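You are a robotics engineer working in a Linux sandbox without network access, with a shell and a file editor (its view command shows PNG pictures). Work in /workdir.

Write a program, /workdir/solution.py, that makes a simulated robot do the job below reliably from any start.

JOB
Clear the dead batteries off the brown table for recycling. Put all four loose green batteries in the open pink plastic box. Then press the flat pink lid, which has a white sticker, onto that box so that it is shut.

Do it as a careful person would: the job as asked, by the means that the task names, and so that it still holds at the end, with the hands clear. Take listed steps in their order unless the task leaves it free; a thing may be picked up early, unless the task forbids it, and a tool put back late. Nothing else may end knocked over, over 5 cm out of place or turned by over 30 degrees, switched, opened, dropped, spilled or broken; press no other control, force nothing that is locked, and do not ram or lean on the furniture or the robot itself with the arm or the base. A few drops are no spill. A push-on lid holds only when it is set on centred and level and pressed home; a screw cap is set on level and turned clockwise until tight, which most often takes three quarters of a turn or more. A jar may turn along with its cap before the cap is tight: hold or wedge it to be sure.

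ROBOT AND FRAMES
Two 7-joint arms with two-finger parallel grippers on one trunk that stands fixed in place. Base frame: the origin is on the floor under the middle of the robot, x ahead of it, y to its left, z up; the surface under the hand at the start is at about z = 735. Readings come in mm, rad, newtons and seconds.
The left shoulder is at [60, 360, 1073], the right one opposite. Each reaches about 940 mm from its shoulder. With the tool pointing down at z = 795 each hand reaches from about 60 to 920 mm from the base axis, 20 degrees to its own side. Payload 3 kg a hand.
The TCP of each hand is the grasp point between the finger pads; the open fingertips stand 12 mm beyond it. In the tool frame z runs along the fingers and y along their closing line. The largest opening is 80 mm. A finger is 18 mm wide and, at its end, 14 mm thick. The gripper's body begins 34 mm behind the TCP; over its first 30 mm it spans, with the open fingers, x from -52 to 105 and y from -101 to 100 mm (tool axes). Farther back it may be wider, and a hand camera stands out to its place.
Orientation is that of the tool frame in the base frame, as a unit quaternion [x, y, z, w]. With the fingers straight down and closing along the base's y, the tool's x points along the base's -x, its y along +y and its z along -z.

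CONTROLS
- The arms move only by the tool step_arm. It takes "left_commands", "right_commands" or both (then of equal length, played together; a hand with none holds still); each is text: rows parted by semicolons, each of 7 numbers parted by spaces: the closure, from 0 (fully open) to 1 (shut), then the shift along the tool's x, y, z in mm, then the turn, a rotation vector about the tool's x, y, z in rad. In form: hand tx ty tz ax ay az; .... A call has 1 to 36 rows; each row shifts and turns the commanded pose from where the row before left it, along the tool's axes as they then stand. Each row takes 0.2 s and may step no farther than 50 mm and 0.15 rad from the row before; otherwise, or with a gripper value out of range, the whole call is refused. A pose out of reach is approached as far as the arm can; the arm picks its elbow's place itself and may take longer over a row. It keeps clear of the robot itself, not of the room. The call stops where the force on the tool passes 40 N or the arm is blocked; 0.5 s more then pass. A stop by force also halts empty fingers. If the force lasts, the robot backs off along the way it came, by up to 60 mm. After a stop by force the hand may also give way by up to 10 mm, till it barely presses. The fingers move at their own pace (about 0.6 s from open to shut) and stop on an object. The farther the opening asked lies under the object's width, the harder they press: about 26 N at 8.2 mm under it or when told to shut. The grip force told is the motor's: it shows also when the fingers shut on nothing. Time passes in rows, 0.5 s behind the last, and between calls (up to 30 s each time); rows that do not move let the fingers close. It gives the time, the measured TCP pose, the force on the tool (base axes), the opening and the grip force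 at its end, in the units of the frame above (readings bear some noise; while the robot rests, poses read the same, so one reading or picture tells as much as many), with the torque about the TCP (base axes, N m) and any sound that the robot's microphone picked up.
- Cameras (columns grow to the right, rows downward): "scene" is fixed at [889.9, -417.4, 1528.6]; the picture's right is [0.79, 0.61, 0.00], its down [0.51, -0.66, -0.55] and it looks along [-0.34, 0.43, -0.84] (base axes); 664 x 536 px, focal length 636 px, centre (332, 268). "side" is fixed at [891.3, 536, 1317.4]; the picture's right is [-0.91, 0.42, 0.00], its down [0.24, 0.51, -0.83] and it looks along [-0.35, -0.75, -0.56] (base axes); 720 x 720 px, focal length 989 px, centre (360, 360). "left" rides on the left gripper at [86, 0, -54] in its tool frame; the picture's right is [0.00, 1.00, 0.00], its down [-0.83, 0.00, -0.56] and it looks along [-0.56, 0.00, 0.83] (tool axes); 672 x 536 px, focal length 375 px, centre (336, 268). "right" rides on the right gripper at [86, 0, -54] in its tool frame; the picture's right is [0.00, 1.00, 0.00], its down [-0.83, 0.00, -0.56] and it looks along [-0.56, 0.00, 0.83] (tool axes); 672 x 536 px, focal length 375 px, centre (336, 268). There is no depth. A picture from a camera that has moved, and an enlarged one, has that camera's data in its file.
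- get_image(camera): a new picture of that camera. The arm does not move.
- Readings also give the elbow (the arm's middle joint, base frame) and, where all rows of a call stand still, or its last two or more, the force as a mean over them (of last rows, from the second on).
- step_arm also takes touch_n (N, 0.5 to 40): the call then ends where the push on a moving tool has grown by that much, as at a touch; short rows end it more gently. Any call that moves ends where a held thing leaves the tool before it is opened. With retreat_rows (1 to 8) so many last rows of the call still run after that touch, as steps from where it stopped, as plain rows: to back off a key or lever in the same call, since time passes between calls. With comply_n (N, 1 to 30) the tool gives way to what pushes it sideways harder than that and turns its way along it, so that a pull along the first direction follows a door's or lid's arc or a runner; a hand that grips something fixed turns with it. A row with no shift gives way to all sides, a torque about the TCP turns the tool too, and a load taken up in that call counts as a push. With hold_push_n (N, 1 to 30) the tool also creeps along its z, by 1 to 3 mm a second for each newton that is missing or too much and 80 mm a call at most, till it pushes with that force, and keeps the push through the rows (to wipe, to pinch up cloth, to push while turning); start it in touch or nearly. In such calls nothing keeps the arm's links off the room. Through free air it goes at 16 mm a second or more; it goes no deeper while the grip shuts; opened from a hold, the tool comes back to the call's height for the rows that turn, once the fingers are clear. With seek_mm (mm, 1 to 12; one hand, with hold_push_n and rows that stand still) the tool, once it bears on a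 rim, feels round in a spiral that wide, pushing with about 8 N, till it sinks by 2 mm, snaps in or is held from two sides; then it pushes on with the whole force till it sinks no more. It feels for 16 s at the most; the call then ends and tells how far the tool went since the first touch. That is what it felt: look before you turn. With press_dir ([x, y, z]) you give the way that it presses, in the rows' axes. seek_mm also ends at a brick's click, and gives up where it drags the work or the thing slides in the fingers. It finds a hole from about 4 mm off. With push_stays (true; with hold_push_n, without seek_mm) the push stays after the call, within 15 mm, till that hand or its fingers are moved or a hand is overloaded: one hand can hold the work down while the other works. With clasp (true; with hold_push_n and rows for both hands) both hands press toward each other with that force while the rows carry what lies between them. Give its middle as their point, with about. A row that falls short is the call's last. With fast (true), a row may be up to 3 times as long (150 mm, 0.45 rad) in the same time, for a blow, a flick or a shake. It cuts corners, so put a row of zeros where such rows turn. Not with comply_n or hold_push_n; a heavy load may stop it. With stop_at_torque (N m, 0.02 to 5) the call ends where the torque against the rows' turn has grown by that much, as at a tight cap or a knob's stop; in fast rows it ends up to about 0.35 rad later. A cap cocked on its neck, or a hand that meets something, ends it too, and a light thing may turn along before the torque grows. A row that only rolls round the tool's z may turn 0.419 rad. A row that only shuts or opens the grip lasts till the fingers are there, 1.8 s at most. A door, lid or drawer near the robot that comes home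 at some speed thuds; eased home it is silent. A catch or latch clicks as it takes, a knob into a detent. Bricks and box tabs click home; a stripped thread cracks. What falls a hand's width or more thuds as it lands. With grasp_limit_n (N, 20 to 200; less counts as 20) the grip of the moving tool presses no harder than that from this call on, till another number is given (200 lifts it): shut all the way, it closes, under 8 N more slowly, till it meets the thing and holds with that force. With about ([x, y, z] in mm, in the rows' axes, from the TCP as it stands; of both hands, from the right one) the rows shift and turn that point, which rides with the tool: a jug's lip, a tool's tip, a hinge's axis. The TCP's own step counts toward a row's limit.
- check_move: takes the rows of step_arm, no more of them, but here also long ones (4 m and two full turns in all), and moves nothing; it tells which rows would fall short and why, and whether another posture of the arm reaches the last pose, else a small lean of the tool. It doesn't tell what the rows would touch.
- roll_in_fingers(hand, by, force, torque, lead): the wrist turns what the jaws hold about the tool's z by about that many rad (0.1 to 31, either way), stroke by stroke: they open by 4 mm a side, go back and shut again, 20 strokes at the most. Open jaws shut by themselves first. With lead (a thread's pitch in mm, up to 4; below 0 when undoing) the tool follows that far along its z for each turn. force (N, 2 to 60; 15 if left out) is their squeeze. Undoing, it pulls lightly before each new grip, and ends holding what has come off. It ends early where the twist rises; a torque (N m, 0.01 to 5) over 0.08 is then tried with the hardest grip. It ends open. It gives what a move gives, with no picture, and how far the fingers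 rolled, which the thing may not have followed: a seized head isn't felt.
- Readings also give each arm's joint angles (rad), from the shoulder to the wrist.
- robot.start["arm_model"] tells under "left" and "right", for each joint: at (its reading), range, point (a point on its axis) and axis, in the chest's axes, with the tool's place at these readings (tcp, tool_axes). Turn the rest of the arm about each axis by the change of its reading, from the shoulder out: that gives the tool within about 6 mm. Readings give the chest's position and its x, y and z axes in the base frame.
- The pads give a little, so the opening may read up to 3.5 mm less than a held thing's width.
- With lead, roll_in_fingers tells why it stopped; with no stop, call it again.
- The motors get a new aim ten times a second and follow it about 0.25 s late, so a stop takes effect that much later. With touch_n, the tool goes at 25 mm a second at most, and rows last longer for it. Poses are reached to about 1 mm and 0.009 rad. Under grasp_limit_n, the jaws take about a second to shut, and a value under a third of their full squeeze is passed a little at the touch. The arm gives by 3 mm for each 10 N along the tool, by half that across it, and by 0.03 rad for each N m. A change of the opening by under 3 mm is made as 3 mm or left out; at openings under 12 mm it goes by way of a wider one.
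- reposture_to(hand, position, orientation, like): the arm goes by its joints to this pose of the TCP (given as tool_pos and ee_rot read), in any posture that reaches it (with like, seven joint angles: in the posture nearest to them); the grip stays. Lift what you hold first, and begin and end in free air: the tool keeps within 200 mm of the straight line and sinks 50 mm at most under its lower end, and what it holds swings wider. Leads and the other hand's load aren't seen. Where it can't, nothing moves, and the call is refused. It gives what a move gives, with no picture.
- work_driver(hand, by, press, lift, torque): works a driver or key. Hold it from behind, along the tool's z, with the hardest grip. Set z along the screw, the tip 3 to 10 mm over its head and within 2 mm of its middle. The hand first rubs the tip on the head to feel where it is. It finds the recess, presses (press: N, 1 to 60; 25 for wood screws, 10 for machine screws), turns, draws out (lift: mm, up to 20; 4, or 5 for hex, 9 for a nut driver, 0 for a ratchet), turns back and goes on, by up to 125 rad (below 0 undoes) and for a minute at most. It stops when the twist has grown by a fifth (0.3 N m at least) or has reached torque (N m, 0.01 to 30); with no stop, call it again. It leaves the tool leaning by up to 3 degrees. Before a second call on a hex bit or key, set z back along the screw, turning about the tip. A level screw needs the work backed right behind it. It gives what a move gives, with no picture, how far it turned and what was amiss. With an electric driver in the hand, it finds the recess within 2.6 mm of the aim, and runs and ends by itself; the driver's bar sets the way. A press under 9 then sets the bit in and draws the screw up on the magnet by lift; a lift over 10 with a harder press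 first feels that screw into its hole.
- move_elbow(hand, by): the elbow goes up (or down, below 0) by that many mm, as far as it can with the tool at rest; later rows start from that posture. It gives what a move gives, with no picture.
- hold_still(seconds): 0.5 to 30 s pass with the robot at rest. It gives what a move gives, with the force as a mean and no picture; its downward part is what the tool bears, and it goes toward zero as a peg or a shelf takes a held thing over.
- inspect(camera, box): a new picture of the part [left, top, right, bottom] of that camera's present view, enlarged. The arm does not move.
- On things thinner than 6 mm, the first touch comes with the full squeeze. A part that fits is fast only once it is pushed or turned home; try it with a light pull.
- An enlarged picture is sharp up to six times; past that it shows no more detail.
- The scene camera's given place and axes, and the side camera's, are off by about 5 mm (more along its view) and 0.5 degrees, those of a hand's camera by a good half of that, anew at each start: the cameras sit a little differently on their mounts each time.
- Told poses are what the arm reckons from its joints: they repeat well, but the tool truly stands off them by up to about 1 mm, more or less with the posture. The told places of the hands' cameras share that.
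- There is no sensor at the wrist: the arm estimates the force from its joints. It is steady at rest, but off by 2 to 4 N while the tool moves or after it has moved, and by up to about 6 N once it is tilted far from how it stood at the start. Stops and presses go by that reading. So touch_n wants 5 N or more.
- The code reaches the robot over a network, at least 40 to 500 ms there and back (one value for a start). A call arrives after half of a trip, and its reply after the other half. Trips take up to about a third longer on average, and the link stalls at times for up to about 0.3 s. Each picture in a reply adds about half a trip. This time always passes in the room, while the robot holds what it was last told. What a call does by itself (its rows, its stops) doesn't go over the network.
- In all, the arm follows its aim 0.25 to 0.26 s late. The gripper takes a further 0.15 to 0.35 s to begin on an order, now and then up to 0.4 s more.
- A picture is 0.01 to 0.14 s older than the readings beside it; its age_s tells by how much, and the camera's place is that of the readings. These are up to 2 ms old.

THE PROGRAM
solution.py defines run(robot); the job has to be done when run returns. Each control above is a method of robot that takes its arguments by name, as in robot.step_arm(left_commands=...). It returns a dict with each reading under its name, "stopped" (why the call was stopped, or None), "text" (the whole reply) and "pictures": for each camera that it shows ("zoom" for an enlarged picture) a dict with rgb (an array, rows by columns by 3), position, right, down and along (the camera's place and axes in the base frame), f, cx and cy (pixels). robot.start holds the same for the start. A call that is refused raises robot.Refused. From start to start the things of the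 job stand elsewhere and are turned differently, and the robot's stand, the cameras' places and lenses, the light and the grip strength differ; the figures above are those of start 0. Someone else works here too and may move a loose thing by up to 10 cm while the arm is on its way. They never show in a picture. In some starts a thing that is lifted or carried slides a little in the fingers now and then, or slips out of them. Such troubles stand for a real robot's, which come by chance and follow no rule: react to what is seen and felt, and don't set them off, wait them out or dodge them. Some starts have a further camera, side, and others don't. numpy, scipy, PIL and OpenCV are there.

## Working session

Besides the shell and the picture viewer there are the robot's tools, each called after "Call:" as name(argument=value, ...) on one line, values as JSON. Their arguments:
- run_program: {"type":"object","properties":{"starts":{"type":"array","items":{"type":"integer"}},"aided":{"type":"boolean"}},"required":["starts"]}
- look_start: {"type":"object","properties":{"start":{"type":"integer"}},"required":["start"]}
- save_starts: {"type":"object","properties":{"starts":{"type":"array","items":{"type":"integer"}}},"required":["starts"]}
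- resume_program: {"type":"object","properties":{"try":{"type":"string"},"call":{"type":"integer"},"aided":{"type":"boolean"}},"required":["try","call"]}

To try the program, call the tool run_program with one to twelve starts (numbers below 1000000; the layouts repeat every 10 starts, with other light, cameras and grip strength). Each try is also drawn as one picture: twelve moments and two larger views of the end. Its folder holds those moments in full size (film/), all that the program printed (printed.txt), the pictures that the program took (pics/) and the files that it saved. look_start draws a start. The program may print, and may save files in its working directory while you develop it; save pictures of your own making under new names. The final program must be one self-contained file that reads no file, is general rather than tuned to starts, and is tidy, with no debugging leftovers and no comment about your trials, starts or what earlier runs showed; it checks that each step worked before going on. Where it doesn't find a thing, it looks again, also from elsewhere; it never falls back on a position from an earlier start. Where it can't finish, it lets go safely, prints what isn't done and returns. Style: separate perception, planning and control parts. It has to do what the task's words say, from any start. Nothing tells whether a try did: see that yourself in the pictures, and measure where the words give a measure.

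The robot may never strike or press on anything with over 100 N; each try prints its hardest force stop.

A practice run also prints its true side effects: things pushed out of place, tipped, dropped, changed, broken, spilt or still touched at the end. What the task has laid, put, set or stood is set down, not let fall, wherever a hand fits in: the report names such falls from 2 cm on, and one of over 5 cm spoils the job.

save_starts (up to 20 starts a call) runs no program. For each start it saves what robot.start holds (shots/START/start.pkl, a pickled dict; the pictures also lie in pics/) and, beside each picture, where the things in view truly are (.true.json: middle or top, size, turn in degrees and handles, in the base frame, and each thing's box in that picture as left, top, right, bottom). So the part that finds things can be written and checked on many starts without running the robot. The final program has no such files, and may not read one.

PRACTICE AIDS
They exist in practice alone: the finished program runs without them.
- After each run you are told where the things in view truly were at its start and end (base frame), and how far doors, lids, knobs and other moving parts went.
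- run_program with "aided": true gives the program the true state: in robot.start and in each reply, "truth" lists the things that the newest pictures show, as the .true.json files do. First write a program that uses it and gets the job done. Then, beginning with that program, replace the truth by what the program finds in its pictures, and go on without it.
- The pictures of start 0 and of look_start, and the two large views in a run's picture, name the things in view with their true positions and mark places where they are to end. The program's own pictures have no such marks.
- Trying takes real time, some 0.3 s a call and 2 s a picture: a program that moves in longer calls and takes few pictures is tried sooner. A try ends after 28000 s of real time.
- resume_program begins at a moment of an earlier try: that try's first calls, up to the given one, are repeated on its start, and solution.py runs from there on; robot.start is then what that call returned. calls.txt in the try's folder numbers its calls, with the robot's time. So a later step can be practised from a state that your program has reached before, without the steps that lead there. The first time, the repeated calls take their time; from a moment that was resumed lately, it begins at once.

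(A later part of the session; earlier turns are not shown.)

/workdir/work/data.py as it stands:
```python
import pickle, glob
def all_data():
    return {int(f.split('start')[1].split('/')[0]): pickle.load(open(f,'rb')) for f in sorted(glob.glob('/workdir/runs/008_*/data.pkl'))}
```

```bash
cd /workdir && python -c "
import sys; sys.path.insert(0,'work')
from data import *
import numpy as np
from PIL import Image
DD=all_data()
ims=[]
for s in (2,13):
  for d in DD[s]:
    if d['tag'] in ('survey','bat'): ims.append(d['pic']['rgb'])
print(len(ims))
while len(ims)%3: ims.append(ims[0]*0)
Image.fromarray(np.vstack([np.hstack(ims[i:i+3]) for i in range(0,len(ims),3)])).save('work/m1.png')
"; cat work/mont.py; ls runs/007_start5/pics runs/005_start5/pics runs/004_start5/pics; cat runs/007_start5/printed.txt | cut -c1-230 | head -80
```

```text
8
import sys
from PIL import Image
out=sys.argv[1]; cols=int(sys.argv[2]); fs=sys.argv[3:]
ims=[Image.open(f).convert('RGB') for f in fs]
w=max(i.width for i in ims); h=max(i.height for i in ims)
rows=(len(ims)+cols-1)//cols
W=Image.new('RGB',(w*cols,h*rows))
for k,i in enumerate(ims): W.paste(i,((k%cols)*w,(k//cols)*h))
if W.width>2000: W=W.resize((2000,int(W.height*2000/W.width)),Image.LANCZOS)
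W.save(out)
runs/004_start5/pics:
000_left.json
000_left.png
000_right.json
000_right.png
000_scene.json
000_scene.png
000_side.json
000_side.png
008_left.json
008_left.png
014_left.json
014_left.png
018_left.json
018_left.png
020_left.json
020_left.png
022_left.json
022_left.png
026_left.json
026_left.png
029_left.json
029_left.png
032_left.json
032_left.png
035_left.json
035_left.png
049_left.json
049_left.png

runs/005_start5/pics:
021_left.json
021_left.png
023_left.json
023_left.png
032_left.json
032_left.png
035_left.json
035_left.png
044_left.json
044_left.png
047_left.json
047_left.png
056_left.json
056_left.png
060_left.json
060_left.png
069_left.json
069_left.png
072_left.json
072_left.png
081_left.json
081_left.png
085_left.json
085_left.png
092_left.json
092_left.png
094_left.json
094_left.png
096_left.json
096_left.png
099_left.json
099_left.png
101_left.json
101_left.png
103_left.json
103_left.png

runs/007_start5/pics:
000_left.json
000_left.png
000_right.json
000_right.png
000_scene.json
000_scene.png
000_side.json
000_side.png
003_left.json
003_left.png
008_left.json
008_left.png
010_left.json
010_left.png
015_left.json
015_left.png
020_left.json
020_left.png
022_left.json
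022_left.png
025_left.json
025_left.png
029_left.json
029_left.png
032_left.json
032_left.png
036_left.json
036_left.png
039_left.json
039_left.png
043_left.json
043_left.png
046_left.json
046_left.png
048_left.json
048_left.png
053_left.json
053_left.png
055_left.json
055_left.png
060_left.json
060_left.png
062_left.json
062_left.png
067_left.json
067_left.png
070_left.json
070_left.png
074_right.json
074_right.png
078_right.json
078_right.png
081_right.json
081_right.png
085_right.json
085_right.png
090_right.json
090_right.png
093_right.json
093_right.png
move right cmd [ 500. -400. 1050.] err [ 0.1  0.3 -0.3] [-0.11  0.    0.  ] stopped  F [1.3, 0.8, -0.1] M [-0.23, 0.17, -0.09] gap 79.9 0.2 t 2.4 []
move left cmd [591. 176. 810.] err [ 0.7 -0.1  0.2] [0.09 0.07 0.05] stopped  F [-0.4, 1.5, 0.7] M [-0.1, -0.08, -0.13] gap 35.6 0.1 t 4.8 []
move left cmd [591.  176.  749.5] err [ 0.8  0.1 -0.1] [-0.07  0.09 -0.2 ] stopped  F [-0.8, -1.2, -0.3] M [0.3, -0.02, 0.06] gap 35.6 0.0 t 6.1 []
grip left cmd [591.  176.  749.5] err [ 0.6  0.2 -0.1] [-0.07  0.09 -0.2 ] stopped  F [-0.4, -0.9, -0.6] M [0.26, 0.01, 0.06] gap 13.0 36.9 t 7.3 []
move left cmd [591. 176. 800.] err [ 0.   0.3 -0.7] [-0.04  0.25 -0.2 ] stopped  F [-1.3, 0.3, -2.1] M [0.08, -0.03, -0.02] gap 12.6 37.0 t 8.5 []
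move left cmd [662.  33. 800.] err [ 0.4 -0.1 -0.9] [ 0.17 -0.19 -0.26] stopped  F [-1.1, -0.5, -1.8] M [0.2, -0.1, -0.01] gap 12.6 37.2 t 10.3 []
   BOX [662.0, 33.0, 751.0] 123.0 [(-0.5, -0.8, 789.0, -57.0)]
move left cmd [676.2  11.2 790. ] err [ 0.   0.4 -0.2] [ 0.07 -0.22 -0.12] stopped  F [0.1, 0.8, -1.8] M [-0.04, 0.04, -0.04] gap 12.6 36.8 t 11.3 []
move left cmd [676.2  11.2 758. ] err [ 0.1 -0.2 -0.7] [ 0.07 -0.22 -0.12] stopped  F [-1.1, 1.0, 0.9] M [-0.07, -0.09, -0.03] gap 12.6 37.1 t 12.5 []
touch left cmd [676.2  11.2 745. ] err [ 0.2  0.  11.7] [ 0.07 -0.22 -0.12] stopped stopped in row 3 (left hand): the force on the tool changed  F [-0.9, 0.9, 0.4] M [-0.03, -0.06, 0.0] gap 12.6 37.4 t 13.7 []
   BOX [662.0, 33.0, 751.0] 123.0 [(-26.1, 0.2, 746.0, -57.0)]
open left cmd [676.4  11.2 756.7] err [ 0.  -0.1  0. ] [0. 0. 0.] stopped  F [-1.1, 1.1, 0.6] M [-0.06, -0.07, -0.02] gap 18.7 0.0 t 15.3 []
still left cmd [676.4  11.2 756.7] err [ 0.  -0.1  0. ] [0. 0. 0.] stopped  F [-0.9, 0.9, 0.6] M [-0.03, -0.05, -0.01] gap 18.7 0.0 t 16.3 []
move left cmd [676.2  11.2 800. ] err [ 0.2  0.4 -0.6] [-0.14  0.08 -0.  ] stopped  F [-0.1, 0.9, -0.6] M [0.02, 0.15, -0.07] gap 18.7 0.1 t 17.5 []
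   BOX [662.0, 33.0, 751.0] 123.0 [(-26.6, -0.6, 746.0, -57.0)]
still left cmd [676.2  11.2 800. ] err [ 0.3  0.2 -0.3] [0. 0. 0.] stopped  F [-0.3, 0.6, -0.4] M [0.04, 0.11, -0.06] gap 18.7 0.1 t 20.3 []
   BOX [662.0, 33.0, 751.0] 123.0 [(-26.6, -0.6, 746.0, -57.0)]
move left cmd [545.  80. 810.] err [-0.6  0.5  0.8] [0.11 0.   0.  ] stopped  F [-1.1, -0.4, 0.1] M [0.2, -0.09, 0.02] gap 35.6 0.0 t 22.2 []
move left cmd [545.   80.  749.5] err [-0.4  0.4  0. ] [0.11 0.11 0.11] stopped  F [-2.2, 0.0, 0.9] M [0.01, -0.18, -0.04] gap 35.6 0.1 t 23.6 []
grip left cmd [545.   80.  749.5] err [-0.4  0.6 -0.4] [0.11 0.11 0.11] stopped  F [-2.1, -0.4, 1.1] M [0.05, -0.15, -0.05] gap 13.0 37.3 t 24.9 []
move left cmd [545.  80. 800.] err [-0.2  0.3  0.1] [0.11 0.23 0.11] stopped  F [-0.1, -0.2, -1.0] M [0.15, 0.01, -0.03] gap 13.0 37.4 t 26.1 []
move left cmd [662.  33. 800.] err [ 0.1  0.6 -0.1] [-0.22 -0.07  0.35] stopped  F [0.7, 0.8, -1.1] M [0.09, 0.12, -0.05] gap 13.0 36.8 t 27.9 []
   BOX [662.0, 33.0, 751.0] 123.0 [(-26.6, -0.6, 746.0, -57.0), (0.8, -0.5, 793.0, -56.0)]
move left cmd [659.8  36.4 790. ] err [-0.1  0.4 -0.1] [-0.11 -0.03  0.1 ] stopped  F [-0.2, 0.1, -0.9] M [0.1, 0.11, 0.02] gap 13.0 37.3 t 28.9 []
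move left cmd [659.8  36.4 758. ] err [-0.2  0.1 -0.6] [-0.19 -0.17  0.1 ] stopped  F [-1.7, 0.4, 0.1] M [0.03, -0.15, -0.09] gap 13.0 37.3 t 30.1 []
touch left cmd [659.8  36.4 745. ] err [-0.2  0.4  8.1] [-0.11 -0.03  0.1 ] stopped stopped in row 4 (left hand): the force on the tool changed  F [-2.0, 0.6, -0.1] M [0.16, -0.11, -0.05] gap 13.0 37.0 t 31.6 []
   BOX [662.0, 33.0, 751.0] 123.0 [(-26.6, -0.6, 746.0, -57.0), (4.4, -0.5, 746.0, -57.0)]
move left cmd [672.9  16.2 754.1] err [ 0.2  0.1 -0.5] [0. 0. 0.] stopped  F [-1.1, 1.0, -0.3] M [0.0, 0.02, -0.02] gap 13.0 36.9 t 34.1 []
   BOX [662.0, 33.0, 751.0] 123.0 [(-47.7, -0.0, 746.0, -57.0), (-19.4, -0.5, 747.0, -57.0)]
open left cmd [672.9  16.2 754.1] err [ 0.1  0.2 -0.4] [0. 0. 0.] stopped  F [-1.3, 0.9, -0.2] M [0.02, 0.01, -0.03] gap 18.0 0.0 t 35.3 []
still left cmd [672.9  16.2 754.1] err [ 0.1  0.3 -0.4] [0. 0. 0.] stopped  F [-1.4, 1.0, -0.2] M [-0.01, -0.01, -0.03] gap 18.0 0.1 t 36.3 []
move left cmd [672.9  16.2 800. ] err [0.  0.5 0.2] [0. 0. 0.] stopped  F [0.0, 2.0, -0.8] M [-0.19, 0.14, -0.06] gap 18.0 0.1 t 37.7 []
   BOX [662.0, 33.0, 751.0] 123.0 [(-51.3, -0.1, 746.0, -57.0), (-19.4, -0.5, 746.0, -57.0)]
still left cmd [672.9  16.2 800. ] err [0.  0.3 0.1] [0. 0. 0.] stopped  F [-0.4, 1.8, -0.8] M [-0.16, 0.11, -0.06] gap 18.0 0.2 t 40.5 []
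   BOX [662.0, 33.0, 751.0] 123.0 [(-51.3, -0.1, 746.0, -57.0), (-19.4, -0.5, 746.0, -57.0)]
move left cmd [733. -98. 810.] err [-5.5 10.1 -1.7] [ 0.08  0.41 -1.06] stopped  F [-0.3, 1.0, -0.3] M [0.11, 0.04, 0.08] gap 36.0 0.0 t 42.4 []
move left cmd [733.  -98.  749.5] err [-6.6 11.1 39.8] [ 0.02  0.26 -1.06] stopped  F [-1.4, 1.5, -0.3] M [-0.06, 0.02, -0.01] gap 36.0 0.0 t 43.5 []
grip left cmd [733.  -98.  749.5] err [-6.5 11.1 39.9] [ 0.02  0.26 -1.06] stopped  F [-1.4, 1.4, 0.0] M [-0.05, 0.02, -0.03] gap 0.0 29.1 t 44.8 []
move left cmd [733. -98. 800.] err [-6.1 11.1 39.6] [ 0.02  0.26 -1.06] stopped  F [-0.4, 0.1, -0.5] M [-0.06, 0.03, 0.06] gap 0.0 29.0 t 46.0 []
move left cmd [662.  33. 800.] err [-4.  11.4 39.6] [ 0.3   0.21 -1.2 ] stopped  F [-1.4, 1.9, 0.8] M [-0.12, 0.06, 0.04] gap 0.0 28.8 t 48.4 []
   BOX [662.0, 33.0, 751.0] 123.0 [(-51.3, -0.1, 746.0, -57.0), (-19.4, -0.5, 746.0, -57.0)]
move left cmd [655.5  43.1 790. ] err [-4.6 12.1 39. ] [ 0.3   0.21 -1.2 ] stopped  F [-0.3, 1.8, 0.6] M [-0.05, 0.09, -0.03] gap 0.0 28.6 t 50.1 []
move left cmd [655.5  43.1 758. ] err [-4.1 12.  39.7] [ 0.3   0.21 -1.2 ] stopped  F [-0.2, 3.0, 0.4] M [-0.21, 0.01, -0.04] gap 0.0 28.9 t 51.3 []
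touch left cmd [655.5  43.1 745. ] err [-4.3 12.1 38.7] [ 0.3   0.21 -1.2 ] stopped  F [-0.3, 3.0, 0.3] M [-0.17, 0.0, 0.06] gap 0.0 29.3 t 53.3 []
   BOX [662.0, 33.0, 751.0] 123.0 [(-51.3, -0.1, 746.0, -57.0), (-19.4, -0.5, 746.0, -57.0)]
move left cmd [665.3  28.  746. ] err [-4.5 12.3 38.4] [ 0.3   0.21 -1.2 ] stopped  F [-0.6, 2.7, -0.1] M [-0.15, 0.07, 0.09] gap 0.0 28.4 t 55.5 []
   BOX [662.0, 33.0, 751.0] 123.0 [(-51.3, -0.1, 746.0, -57.0), (-19.4, -0.5, 746.0, -57.0)]
open left cmd [665.3  28.  746. ] err [-4.6 12.3 38.2] [ 0.3   0.21 -1.2 ] stopped  F [-0.4, 2.7, 0.3] M [-0.15, 0.09, 0.09] gap 18.0 0.1 t 56.8 []
still left cmd [665.3  28.  746. ] err [-4.6 12.3 38.2] [ 0.3   0.21 -1.2 ] stopped  F [-0.3, 2.6, 0.2] M [-0.14, 0.09, 0.1] gap 18.0 0.0 t 57.8 []
move left cmd [665.3  28.  800. ] err [-4.2 12.  38.3] [ 0.3   0.21 -1.2 ] stopped  F [-0.9, 2.9, -1.6] M [-0.07, -0.11, -0.05] gap 18.0 0.0 t 59.2 []
   BOX [662.0, 33.0, 751.0] 123.0 [(-51.3, -0.1, 746.0, -57.0), (-19.4, -0.5, 746.0, -57.0)]
still left cmd [665.3  28.  800. ] err [-4.4 11.6 38.4] [ 0.3   0.21 -1.2 ] stopped  F [-0.7, 2.8, -1.5] M [-0.05, -0.1, -0.03] gap 18.0 0.1 t 62.0 []
   BOX [662.0, 33.0, 751.0] 123.0 [(-51.3, -0.1, 746.0, -57.0), (-19.4, -0.5, 746.0, -57.0)]
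move left cmd [ 500.  350. 1000.] err [ 2.  14.8 39.4] [-0.23  0.   -1.03] stopped  F [-1.1, 0.3, -1.2] M [0.07, -0.09, -0.04] gap 18.0 0.0 t 65.0 []
move right cmd [ 596. -109.  810.] err [-0.3 -0.4 -0.5] [ 0.06 -0.34  0.04] stopped  F [0.5, 1.6, -0.6] M [-0.18, 0.12, 0.03] gap 36.4 0.1 t 68.3 []
move right cmd [ 596.  -109.   749.5] err [ 0.3 -1.  -0.5] [-0.11 -0.02  0.15] stopped  F [1.2, 1.7, -0.4] M [-0.26, 0.22, -0.03] gap 36.4 0.1 t 69.7 []
grip right cmd [ 596.  -109.   749.5] err [-0.3 -0.3  0.5] [-0.21 -0.15  0.15] stopped  F [0.8, 2.1, -0.2] M [-0.26, 0.22, -0.14] gap 13.0 36.8 t 71.6 []
move right cmd [ 596. -109.  800.] err [-0.1 -0.3 -0.8] [-0.11 -0.02 -0.08] stopped  F [0.7, 1.3, -1.5] M [-0.14, 0.02, -0.16] gap 13.0 37.3 t 72.8 []
move right cmd [662.  33. 800.] err [-0.3  0.1 -0.6] [-0.04 -0.25 -0.01] stopped  F [0.8, 1.7, -0.7] M [-0.23, 0.11, 0.04] gap 13.0 36.5 t 74.6 []
   BOX [662.0, 33.0, 751.0] 123.0 [(-0.5, -0.8, 793.0, -57.0), (-51.3, -0.1, 746.0, -57.0), (-19.4, -0.5, 746.0, -57.0)]
move right cmd [648.4  54.  790. ] err [ 0.5 -0.8  0.1] [-0.12 -0.39 -0.12] stopped  F [1.1, -0.2, -1.4] M [-0.12, 0.27, -0.06] gap 13.0 36.9 t 75.5 []
move right cmd [648.4  54.  758. ] err [ 0.1 -0.2 -0.3] [-0.01 -0.36 -0.12] stopped  F [0.7, 1.6, -0.5] M [-0.28, 0.12, -0.02] gap 13.0 37.0 t 76.7 []
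touch right cmd [648.4  54.  745. ] err [ 0.2 -0.3  7.5] [-0.04 -0.25 -0.12] stopped stopped in row 5 (right hand): the force on the tool changed F [2.1, 1.6, 0.9] M [-0.14, 0.26, 0.0] gap 13.0 37.1 t 78.2 []
   BOX [662.0, 33.0, 751.0] 123.0 [(24.7, -0.5, 746.0, -57.0), (-51.3, -0.1, 746.0, -57.0), (-19.4, -0.5, 746.0, -57.0)]
open right cmd [648.6  53.7 752.5] err [0. 0. 0.] [0. 0. 0.] stopped  F [2.1, 1.4, 0.8] M [-0.14, 0.25, 0.0] gap 18.0 0.1 t 79.8 []
still right cmd [648.6  53.7 752.5] err [0. 0. 0.] [0. 0. 0.] stopped  F [2.2, 1.6, 0.7] M [-0.16, 0.27, 0.0] gap 18.0 0.0 t 80.8 []
move right cmd [648.4  54.  800. ] err [ 0.1  0.  -0.4] [0. 0. 0.] stopped  F [1.1, 1.4, 0.3] M [-0.09, 0.24, -0.16] gap 18.0 0.0 t 82.2 []
   BOX [662.0, 33.0, 751.0] 123.0 [(25.5, -1.1, 746.0, -57.0), (-51.3, -0.1, 746.0, -57.0), (-19.4, -0.5, 746.0, -57.0)]
still right cmd [648.4  54.  800. ] err [ 0.1  0.  -0.3] [0. 0. 0.] stopped  F [0.6, 1.5, 0.0] M [-0.1, 0.2, -0.17] gap 18.0 0.2 t 85.0 []
   BOX [662.0, 33.0, 751.0] 123.0 [(25.5, -1.1, 746.0, -57.0), (-51.3, -0.1, 746.0, -57.0), (-19.4, -0.5, 746.0, -57.0)]
```

View /workdir/work/m1.png

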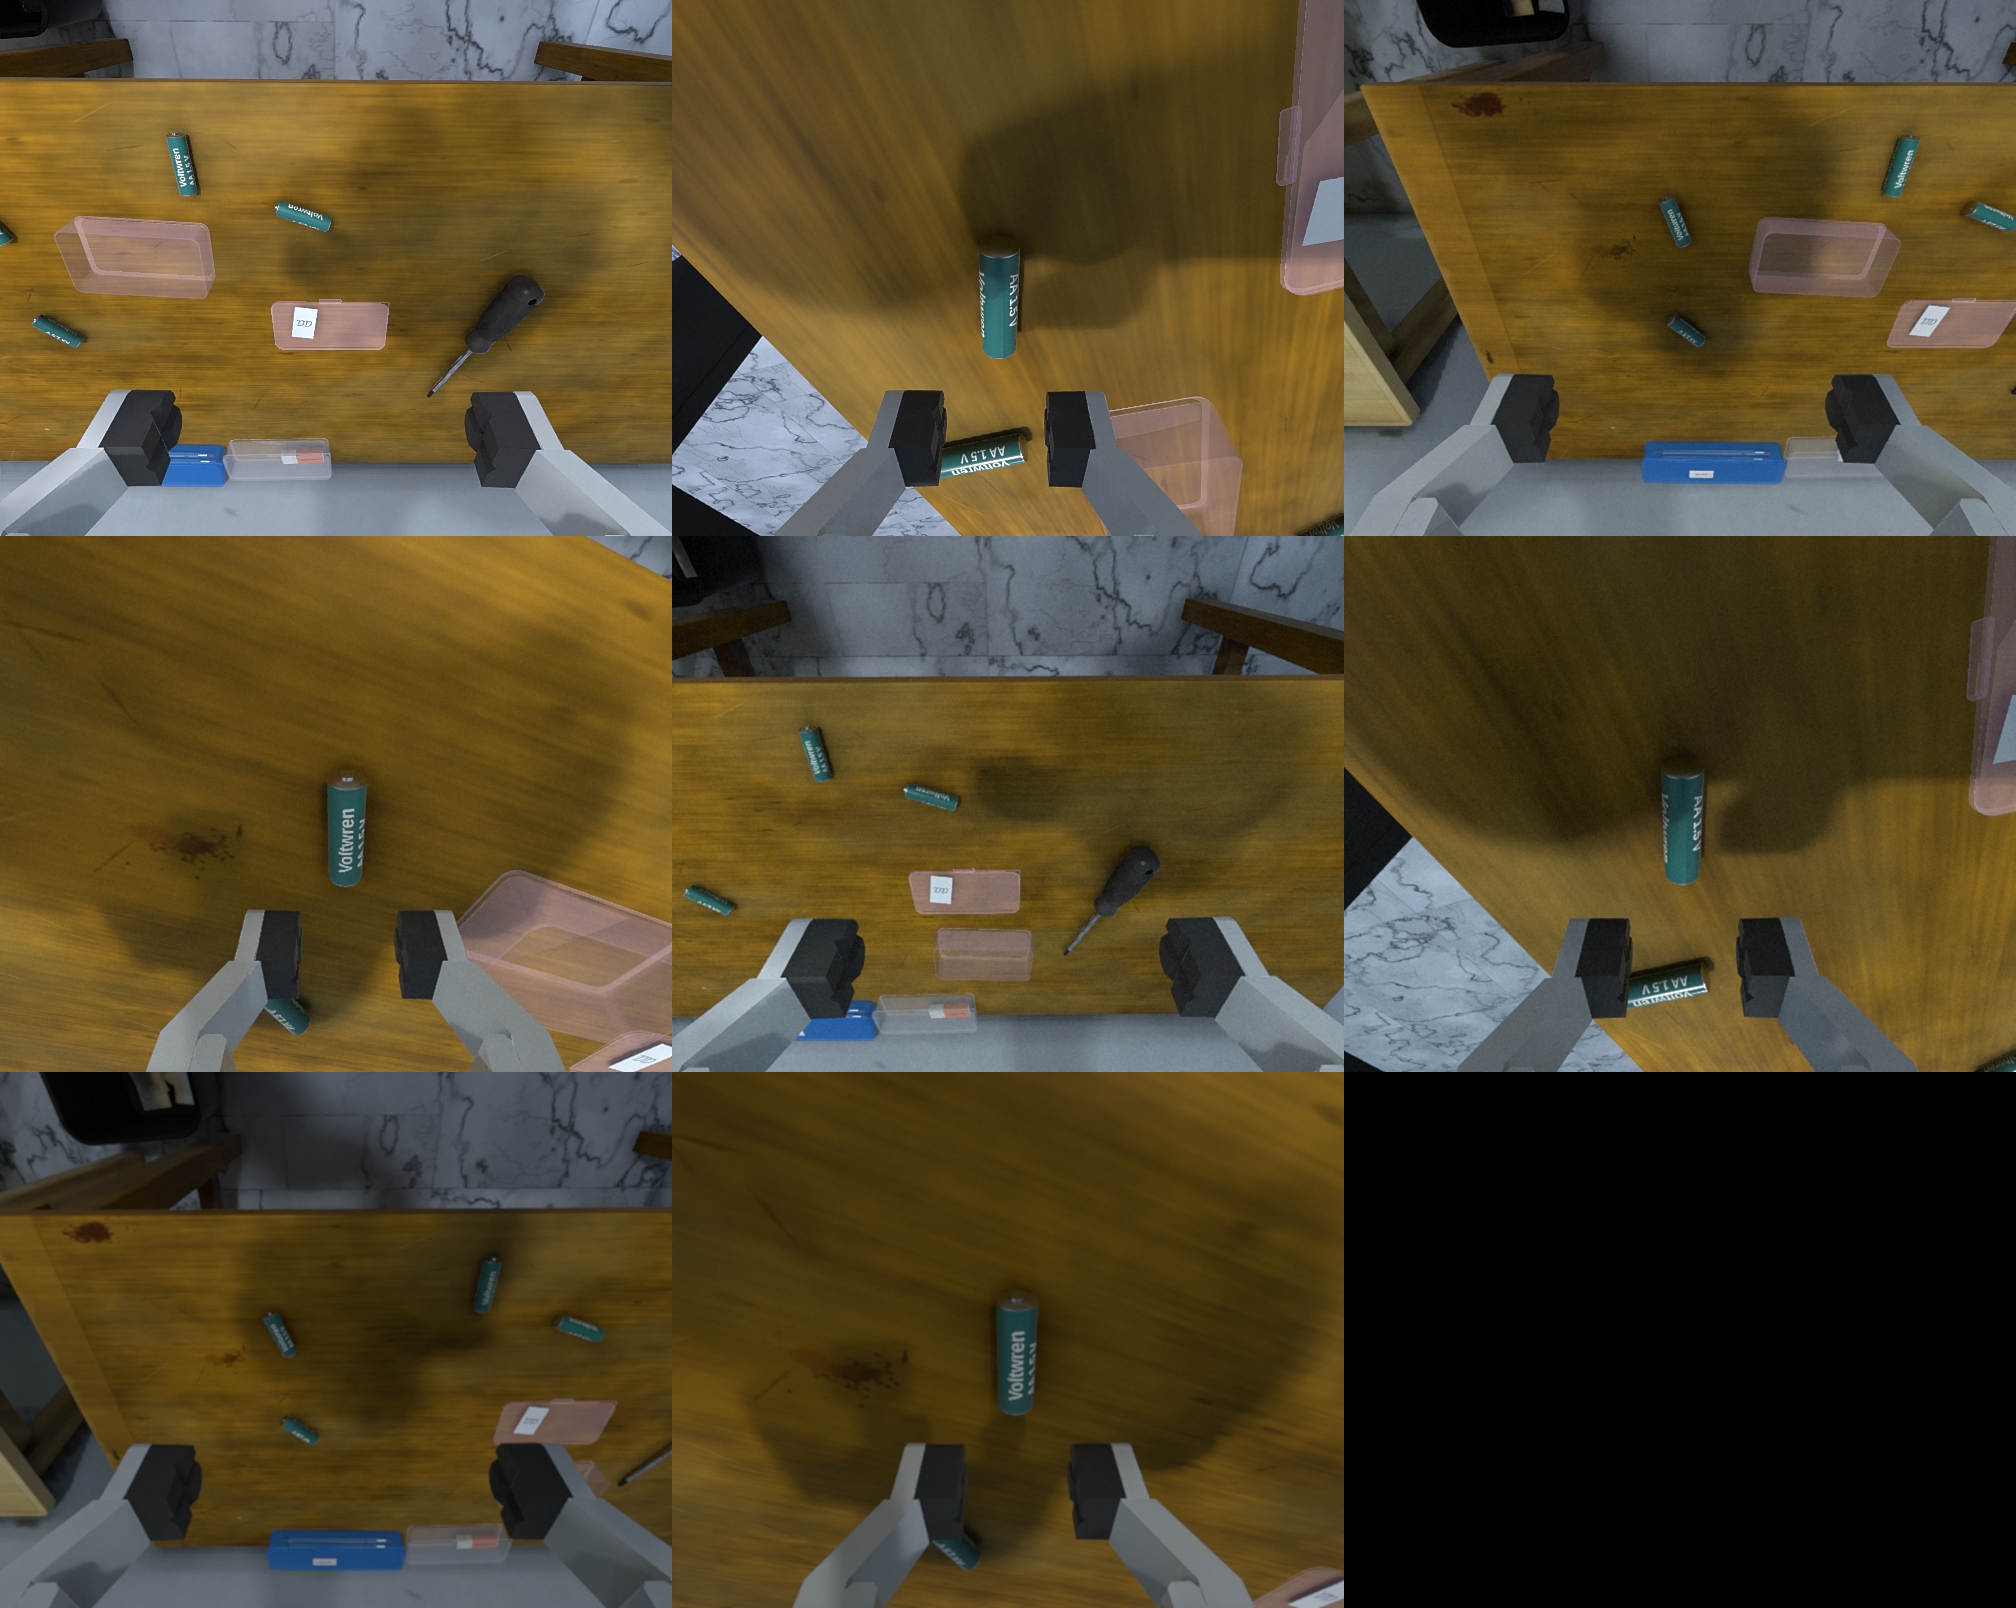

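View /workdir/start0/pics/000_scene.png

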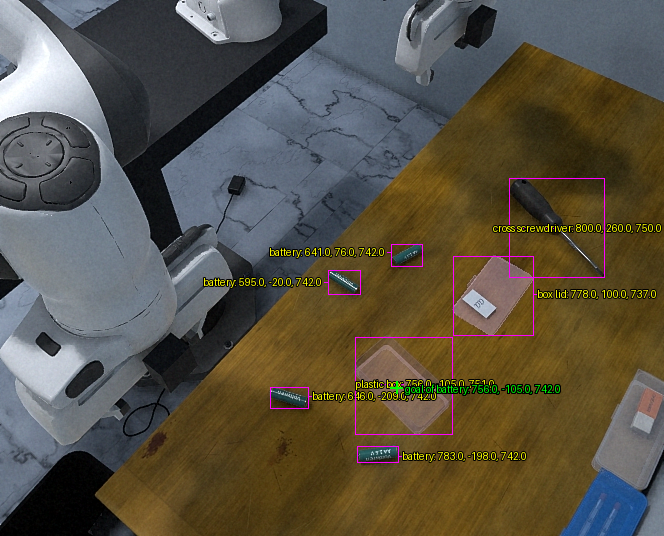

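```bash
cd /workdir && python work/mont.py work/m1.png 3 runs/004_start5/pics/{008,014,018,020,022,026,029,035,049}_left.png && python work/mont.py work/m2.png 3 runs/007_start5/pics/{008,010,015,022,025,032}_left.png runs/007_start5/pics/{081,085,093}_right.png; cut -c1-250 runs/004_start5/printed.txt | head -70
```

```text
move right cmd [ 500. -400. 1050.] err [ 0.1  0.3 -0.3] [-0.11  0.    0.  ] stopped None F [1.3, 0.8, -0.1] M [-0.23, 0.17, -0.09] gap 79.9 0.2 t 2.4 []
move left cmd [728. 200. 800.] err [ 0.2  0.1 -0.5] [ 0.    0.   -0.08] stopped None F [-1.4, -0.6, -0.5] M [0.35, -0.03, 0.03] gap 79.9 0.1 t 5.4 []
still left cmd [728. 200. 800.] err [ 0.   0.  -0.5] [0.   0.   0.16] stopped None F [-0.6, -1.0, 0.3] M [0.35, 0.05, 0.05] gap 79.9 0.1 t 6.2 []
still left cmd [728. 200. 800.] err [ 0.   0.  -0.4] [0.   0.   0.16] stopped None F [-0.4, -1.0, 0.3] M [0.36, 0.07, 0.05] gap 79.9 0.0 t 7.8 []
move left cmd [728. 200. 756.] err [ 0.2  0.  -0.2] [0.   0.   0.16] stopped None F [-0.9, 0.3, -1.1] M [0.13, 0.07, -0.05] gap 79.9 0.1 t 8.9 []
still left cmd [728. 200. 756.] err [0.1 0.  0. ] [0.   0.   0.16] stopped None F [-1.1, 0.2, -0.8] M [0.13, 0.06, -0.05] gap 79.9 0.1 t 10.1 []
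touch left cmd [728. 200. 740.] err [0.4 0.  7.4] [0.   0.   0.16] stopped stopped in row 7 (left hand): the force on the tool changed by as much as was asked; the commanded pose now lies on the row's line, as far along as the tool got F [-1.2, 0.7, 
still left cmd [728.4 200.  747.4] err [0.2 0.1 0. ] [0. 0. 0.] stopped None F [-1.1, 0.6, -1.2] M [0.01, -0.12, -0.07] gap 79.9 0.0 t 13.5 []
move left cmd [728.4 200.  748.4] err [0.3 0.2 0.2] [0. 0. 0.] stopped None F [-0.9, 1.0, -1.6] M [0.03, -0.13, -0.11] gap 79.9 0.0 t 14.3 []
still left cmd [728.4 200.  748.4] err [0.3 0.1 0.1] [0. 0. 0.] stopped None F [-1.0, 0.8, -1.4] M [0.05, -0.13, -0.1] gap 79.9 0.1 t 15.5 []
grip left cmd [728.4 200.  748.4] err [0.3 0.1 0. ] [0. 0. 0.] stopped None F [-0.8, 0.9, -1.4] M [0.04, -0.11, -0.1] gap 72.7 36.4 t 17.1 []
still left cmd [728.4 200.  748.4] err [0.3 0.1 0. ] [0. 0. 0.] stopped None F [-0.9, 0.8, -1.4] M [0.05, -0.12, -0.11] gap 72.7 37.3 t 18.4 []
    TRUTH box lid [728.0, 200.0, 737.0] -90.0 1 [734.0, 739.0]
move left cmd [728.4 200.  803.4] err [-0.4  0.8  0. ] [-0.    0.16  0.  ] stopped None F [0.0, 0.7, -0.7] M [0.06, -0.04, -0.15] gap 72.7 37.2 t 19.9 []
    TRUTH box lid [728.0, 200.0, 792.0] -90.0 1 [789.0, 794.0]
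move left cmd [660.3  31.9 800. ] err [-0.5  1.3  0. ] [ 0.25 -0.26 -0.64] stopped None F [0.3, -0.2, -0.7] M [0.09, 0.02, 0.08] gap 72.7 37.2 t 21.7 []
    TRUTH box lid [660.0, 32.0, 788.0] -58.0 1 [786.0, 791.0]
move left cmd [660.3  31.9 785. ] err [-1.   0.5  0.2] [ 0.15 -0.21 -0.13] stopped None F [0.2, -0.1, -0.4] M [-0.06, 0.04, -0.03] gap 72.7 37.0 t 22.7 []
still left cmd [660.3  31.9 785. ] err [-1.1  0.6  0.1] [ 0.15 -0.21 -0.13] stopped None F [0.3, -0.1, -0.5] M [-0.05, 0.06, -0.03] gap 72.7 37.4 t 23.9 []
    TRUTH box lid [659.0, 32.0, 773.0] -57.0 1 [771.0, 776.0]
    TRUTH plastic box [662.0, 33.0, 751.0] 123.0 0 [735.0, 767.0]
touch left cmd [660.3  31.9 770. ] err [-0.7 -0.  11.6] [ 0.15 -0.21 -0.13] stopped stopped in row 6 (left hand): the force on the tool changed by as much as was asked; the commanded pose now lies on the row's line, as far along as the tool got F [-1
still left cmd [659.6  31.9 781.6] err [0. 0. 0.] [0. 0. 0.] stopped None F [-1.2, 0.7, 0.4] M [0.03, -0.19, 0.0] gap 72.7 37.3 t 27.1 []
    TRUTH box lid [660.0, 32.0, 770.0] -57.0 1 [767.0, 772.0]
    TRUTH plastic box [662.0, 33.0, 751.0] 123.0 0 [735.0, 767.0]
push10 left cmd [659.6  31.9 781.6] err [ 1.  -0.8 -0.8] [ 0.09 -0.31 -0.  ] stopped None F [-1.8, 1.3, 9.7] M [0.22, -0.17, -0.01] gap 72.7 37.5 t 29.8 []
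    TRUTH box lid [661.0, 31.0, 769.0] -57.0 0 [767.0, 771.0]
    TRUTH plastic box [662.0, 33.0, 751.0] 123.0 0 [735.0, 767.0]
open left cmd [660.6  31.1 780.8] err [-0.2  0.1 -0.5] [-0.   -0.    0.16] stopped None F [-1.2, 0.7, -1.3] M [0.03, -0.09, -0.02] gap 79.9 0.1 t 31.6 ['heard: snap']
move left cmd [660.6  31.1 810.8] err [-1.3  1.9 -6.2] [-0.19  0.37  0.16] stopped None F [-1.2, 0.5, -1.5] M [0.17, -0.12, -0.05] gap 79.9 0.1 t 32.4 []
    TRUTH box lid [661.0, 31.0, 769.0] -57.0 0 [767.0, 771.0]
    TRUTH plastic box [662.0, 32.0, 751.0] 123.0 0 [735.0, 767.0]
move left cmd [662.  33. 790.] err [-1.6  1.5 -6.4] [-0.19  0.37  0.16] stopped None F [-0.6, 0.8, -1.1] M [0.08, 0.01, -0.05] gap 0.0 25.0 t 33.9 []
still left cmd [662.  33. 790.] err [-1.5  1.4 -6.3] [-0.19  0.37  0.16] stopped None F [-0.9, 0.5, -1.7] M [0.09, 0.0, -0.05] gap 0.0 25.3 t 35.1 []
touch left cmd [662.  33. 770.] err [-1.2  1.2 13.7] [-0.19  0.37  0.16] stopped stopped in row 4 (left hand): the force on the tool changed by as much as was asked; the commanded pose now lies on the row's line, as far along as the tool got F [-1.0,
push10 left cmd [660.8  34.2 783.7] err [ 1.2 -1.   0. ] [-0.06 -0.36 -0.  ] stopped None F [-0.3, 0.3, 8.4] M [0.02, -0.03, -0.04] gap 0.0 25.7 t 38.7 []
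push15 left cmd [662.   33.2 783.7] err [ 0.5 -0.3 -0.2] [-0.16 -0.05 -0.  ] stopped None F [-3.0, 1.9, 15.7] M [0.06, 0.0, -0.03] gap 0.0 25.4 t 40.9 []
push20 left cmd [662.5  32.9 783.5] err [ 0.9 -0.1 -0.2] [ 0.05 -0.16  0.  ] stopped None F [-3.1, 0.8, 18.8] M [0.09, 0.02, -0.02] gap 0.0 25.7 t 43.1 []
push25 left cmd [663.4  32.8 783.3] err [ 0.7 -0.6 -0.1] [-0.05 -0.1  -0.  ] stopped None F [-3.5, 2.7, 24.0] M [0.11, 0.08, -0.02] gap 0.0 25.1 t 45.4 []
push30 left cmd [664.1  32.2 783.2] err [ 0.6 -0.4 -0.1] [-0.05 -0.1  -0.  ] stopped None F [-4.6, 2.6, 30.1] M [0.12, 0.09, 0.0] gap 0.0 25.8 t 47.6 []
move left cmd [664.7  31.8 833.1] err [ -4.    2.6 -18.9] [0.23 0.66 0.  ] stopped None F [-0.8, 0.4, -1.5] M [0.08, -0.05, -0.08] gap 0.0 25.3 t 48.6 []
open left cmd [664.7  31.8 833.1] err [ -3.6   2.3 -18.8] [0.23 0.66 0.  ] stopped None F [-1.2, 0.2, -1.3] M [0.04, -0.08, -0.06] gap 79.6 0.1 t 50.0 []
    TRUTH box lid [676.0, 35.0, 769.0] -57.0 0 [767.0, 771.0]
    TRUTH plastic box [678.0, 37.0, 751.0] 123.0 0 [735.0, 767.0]
```

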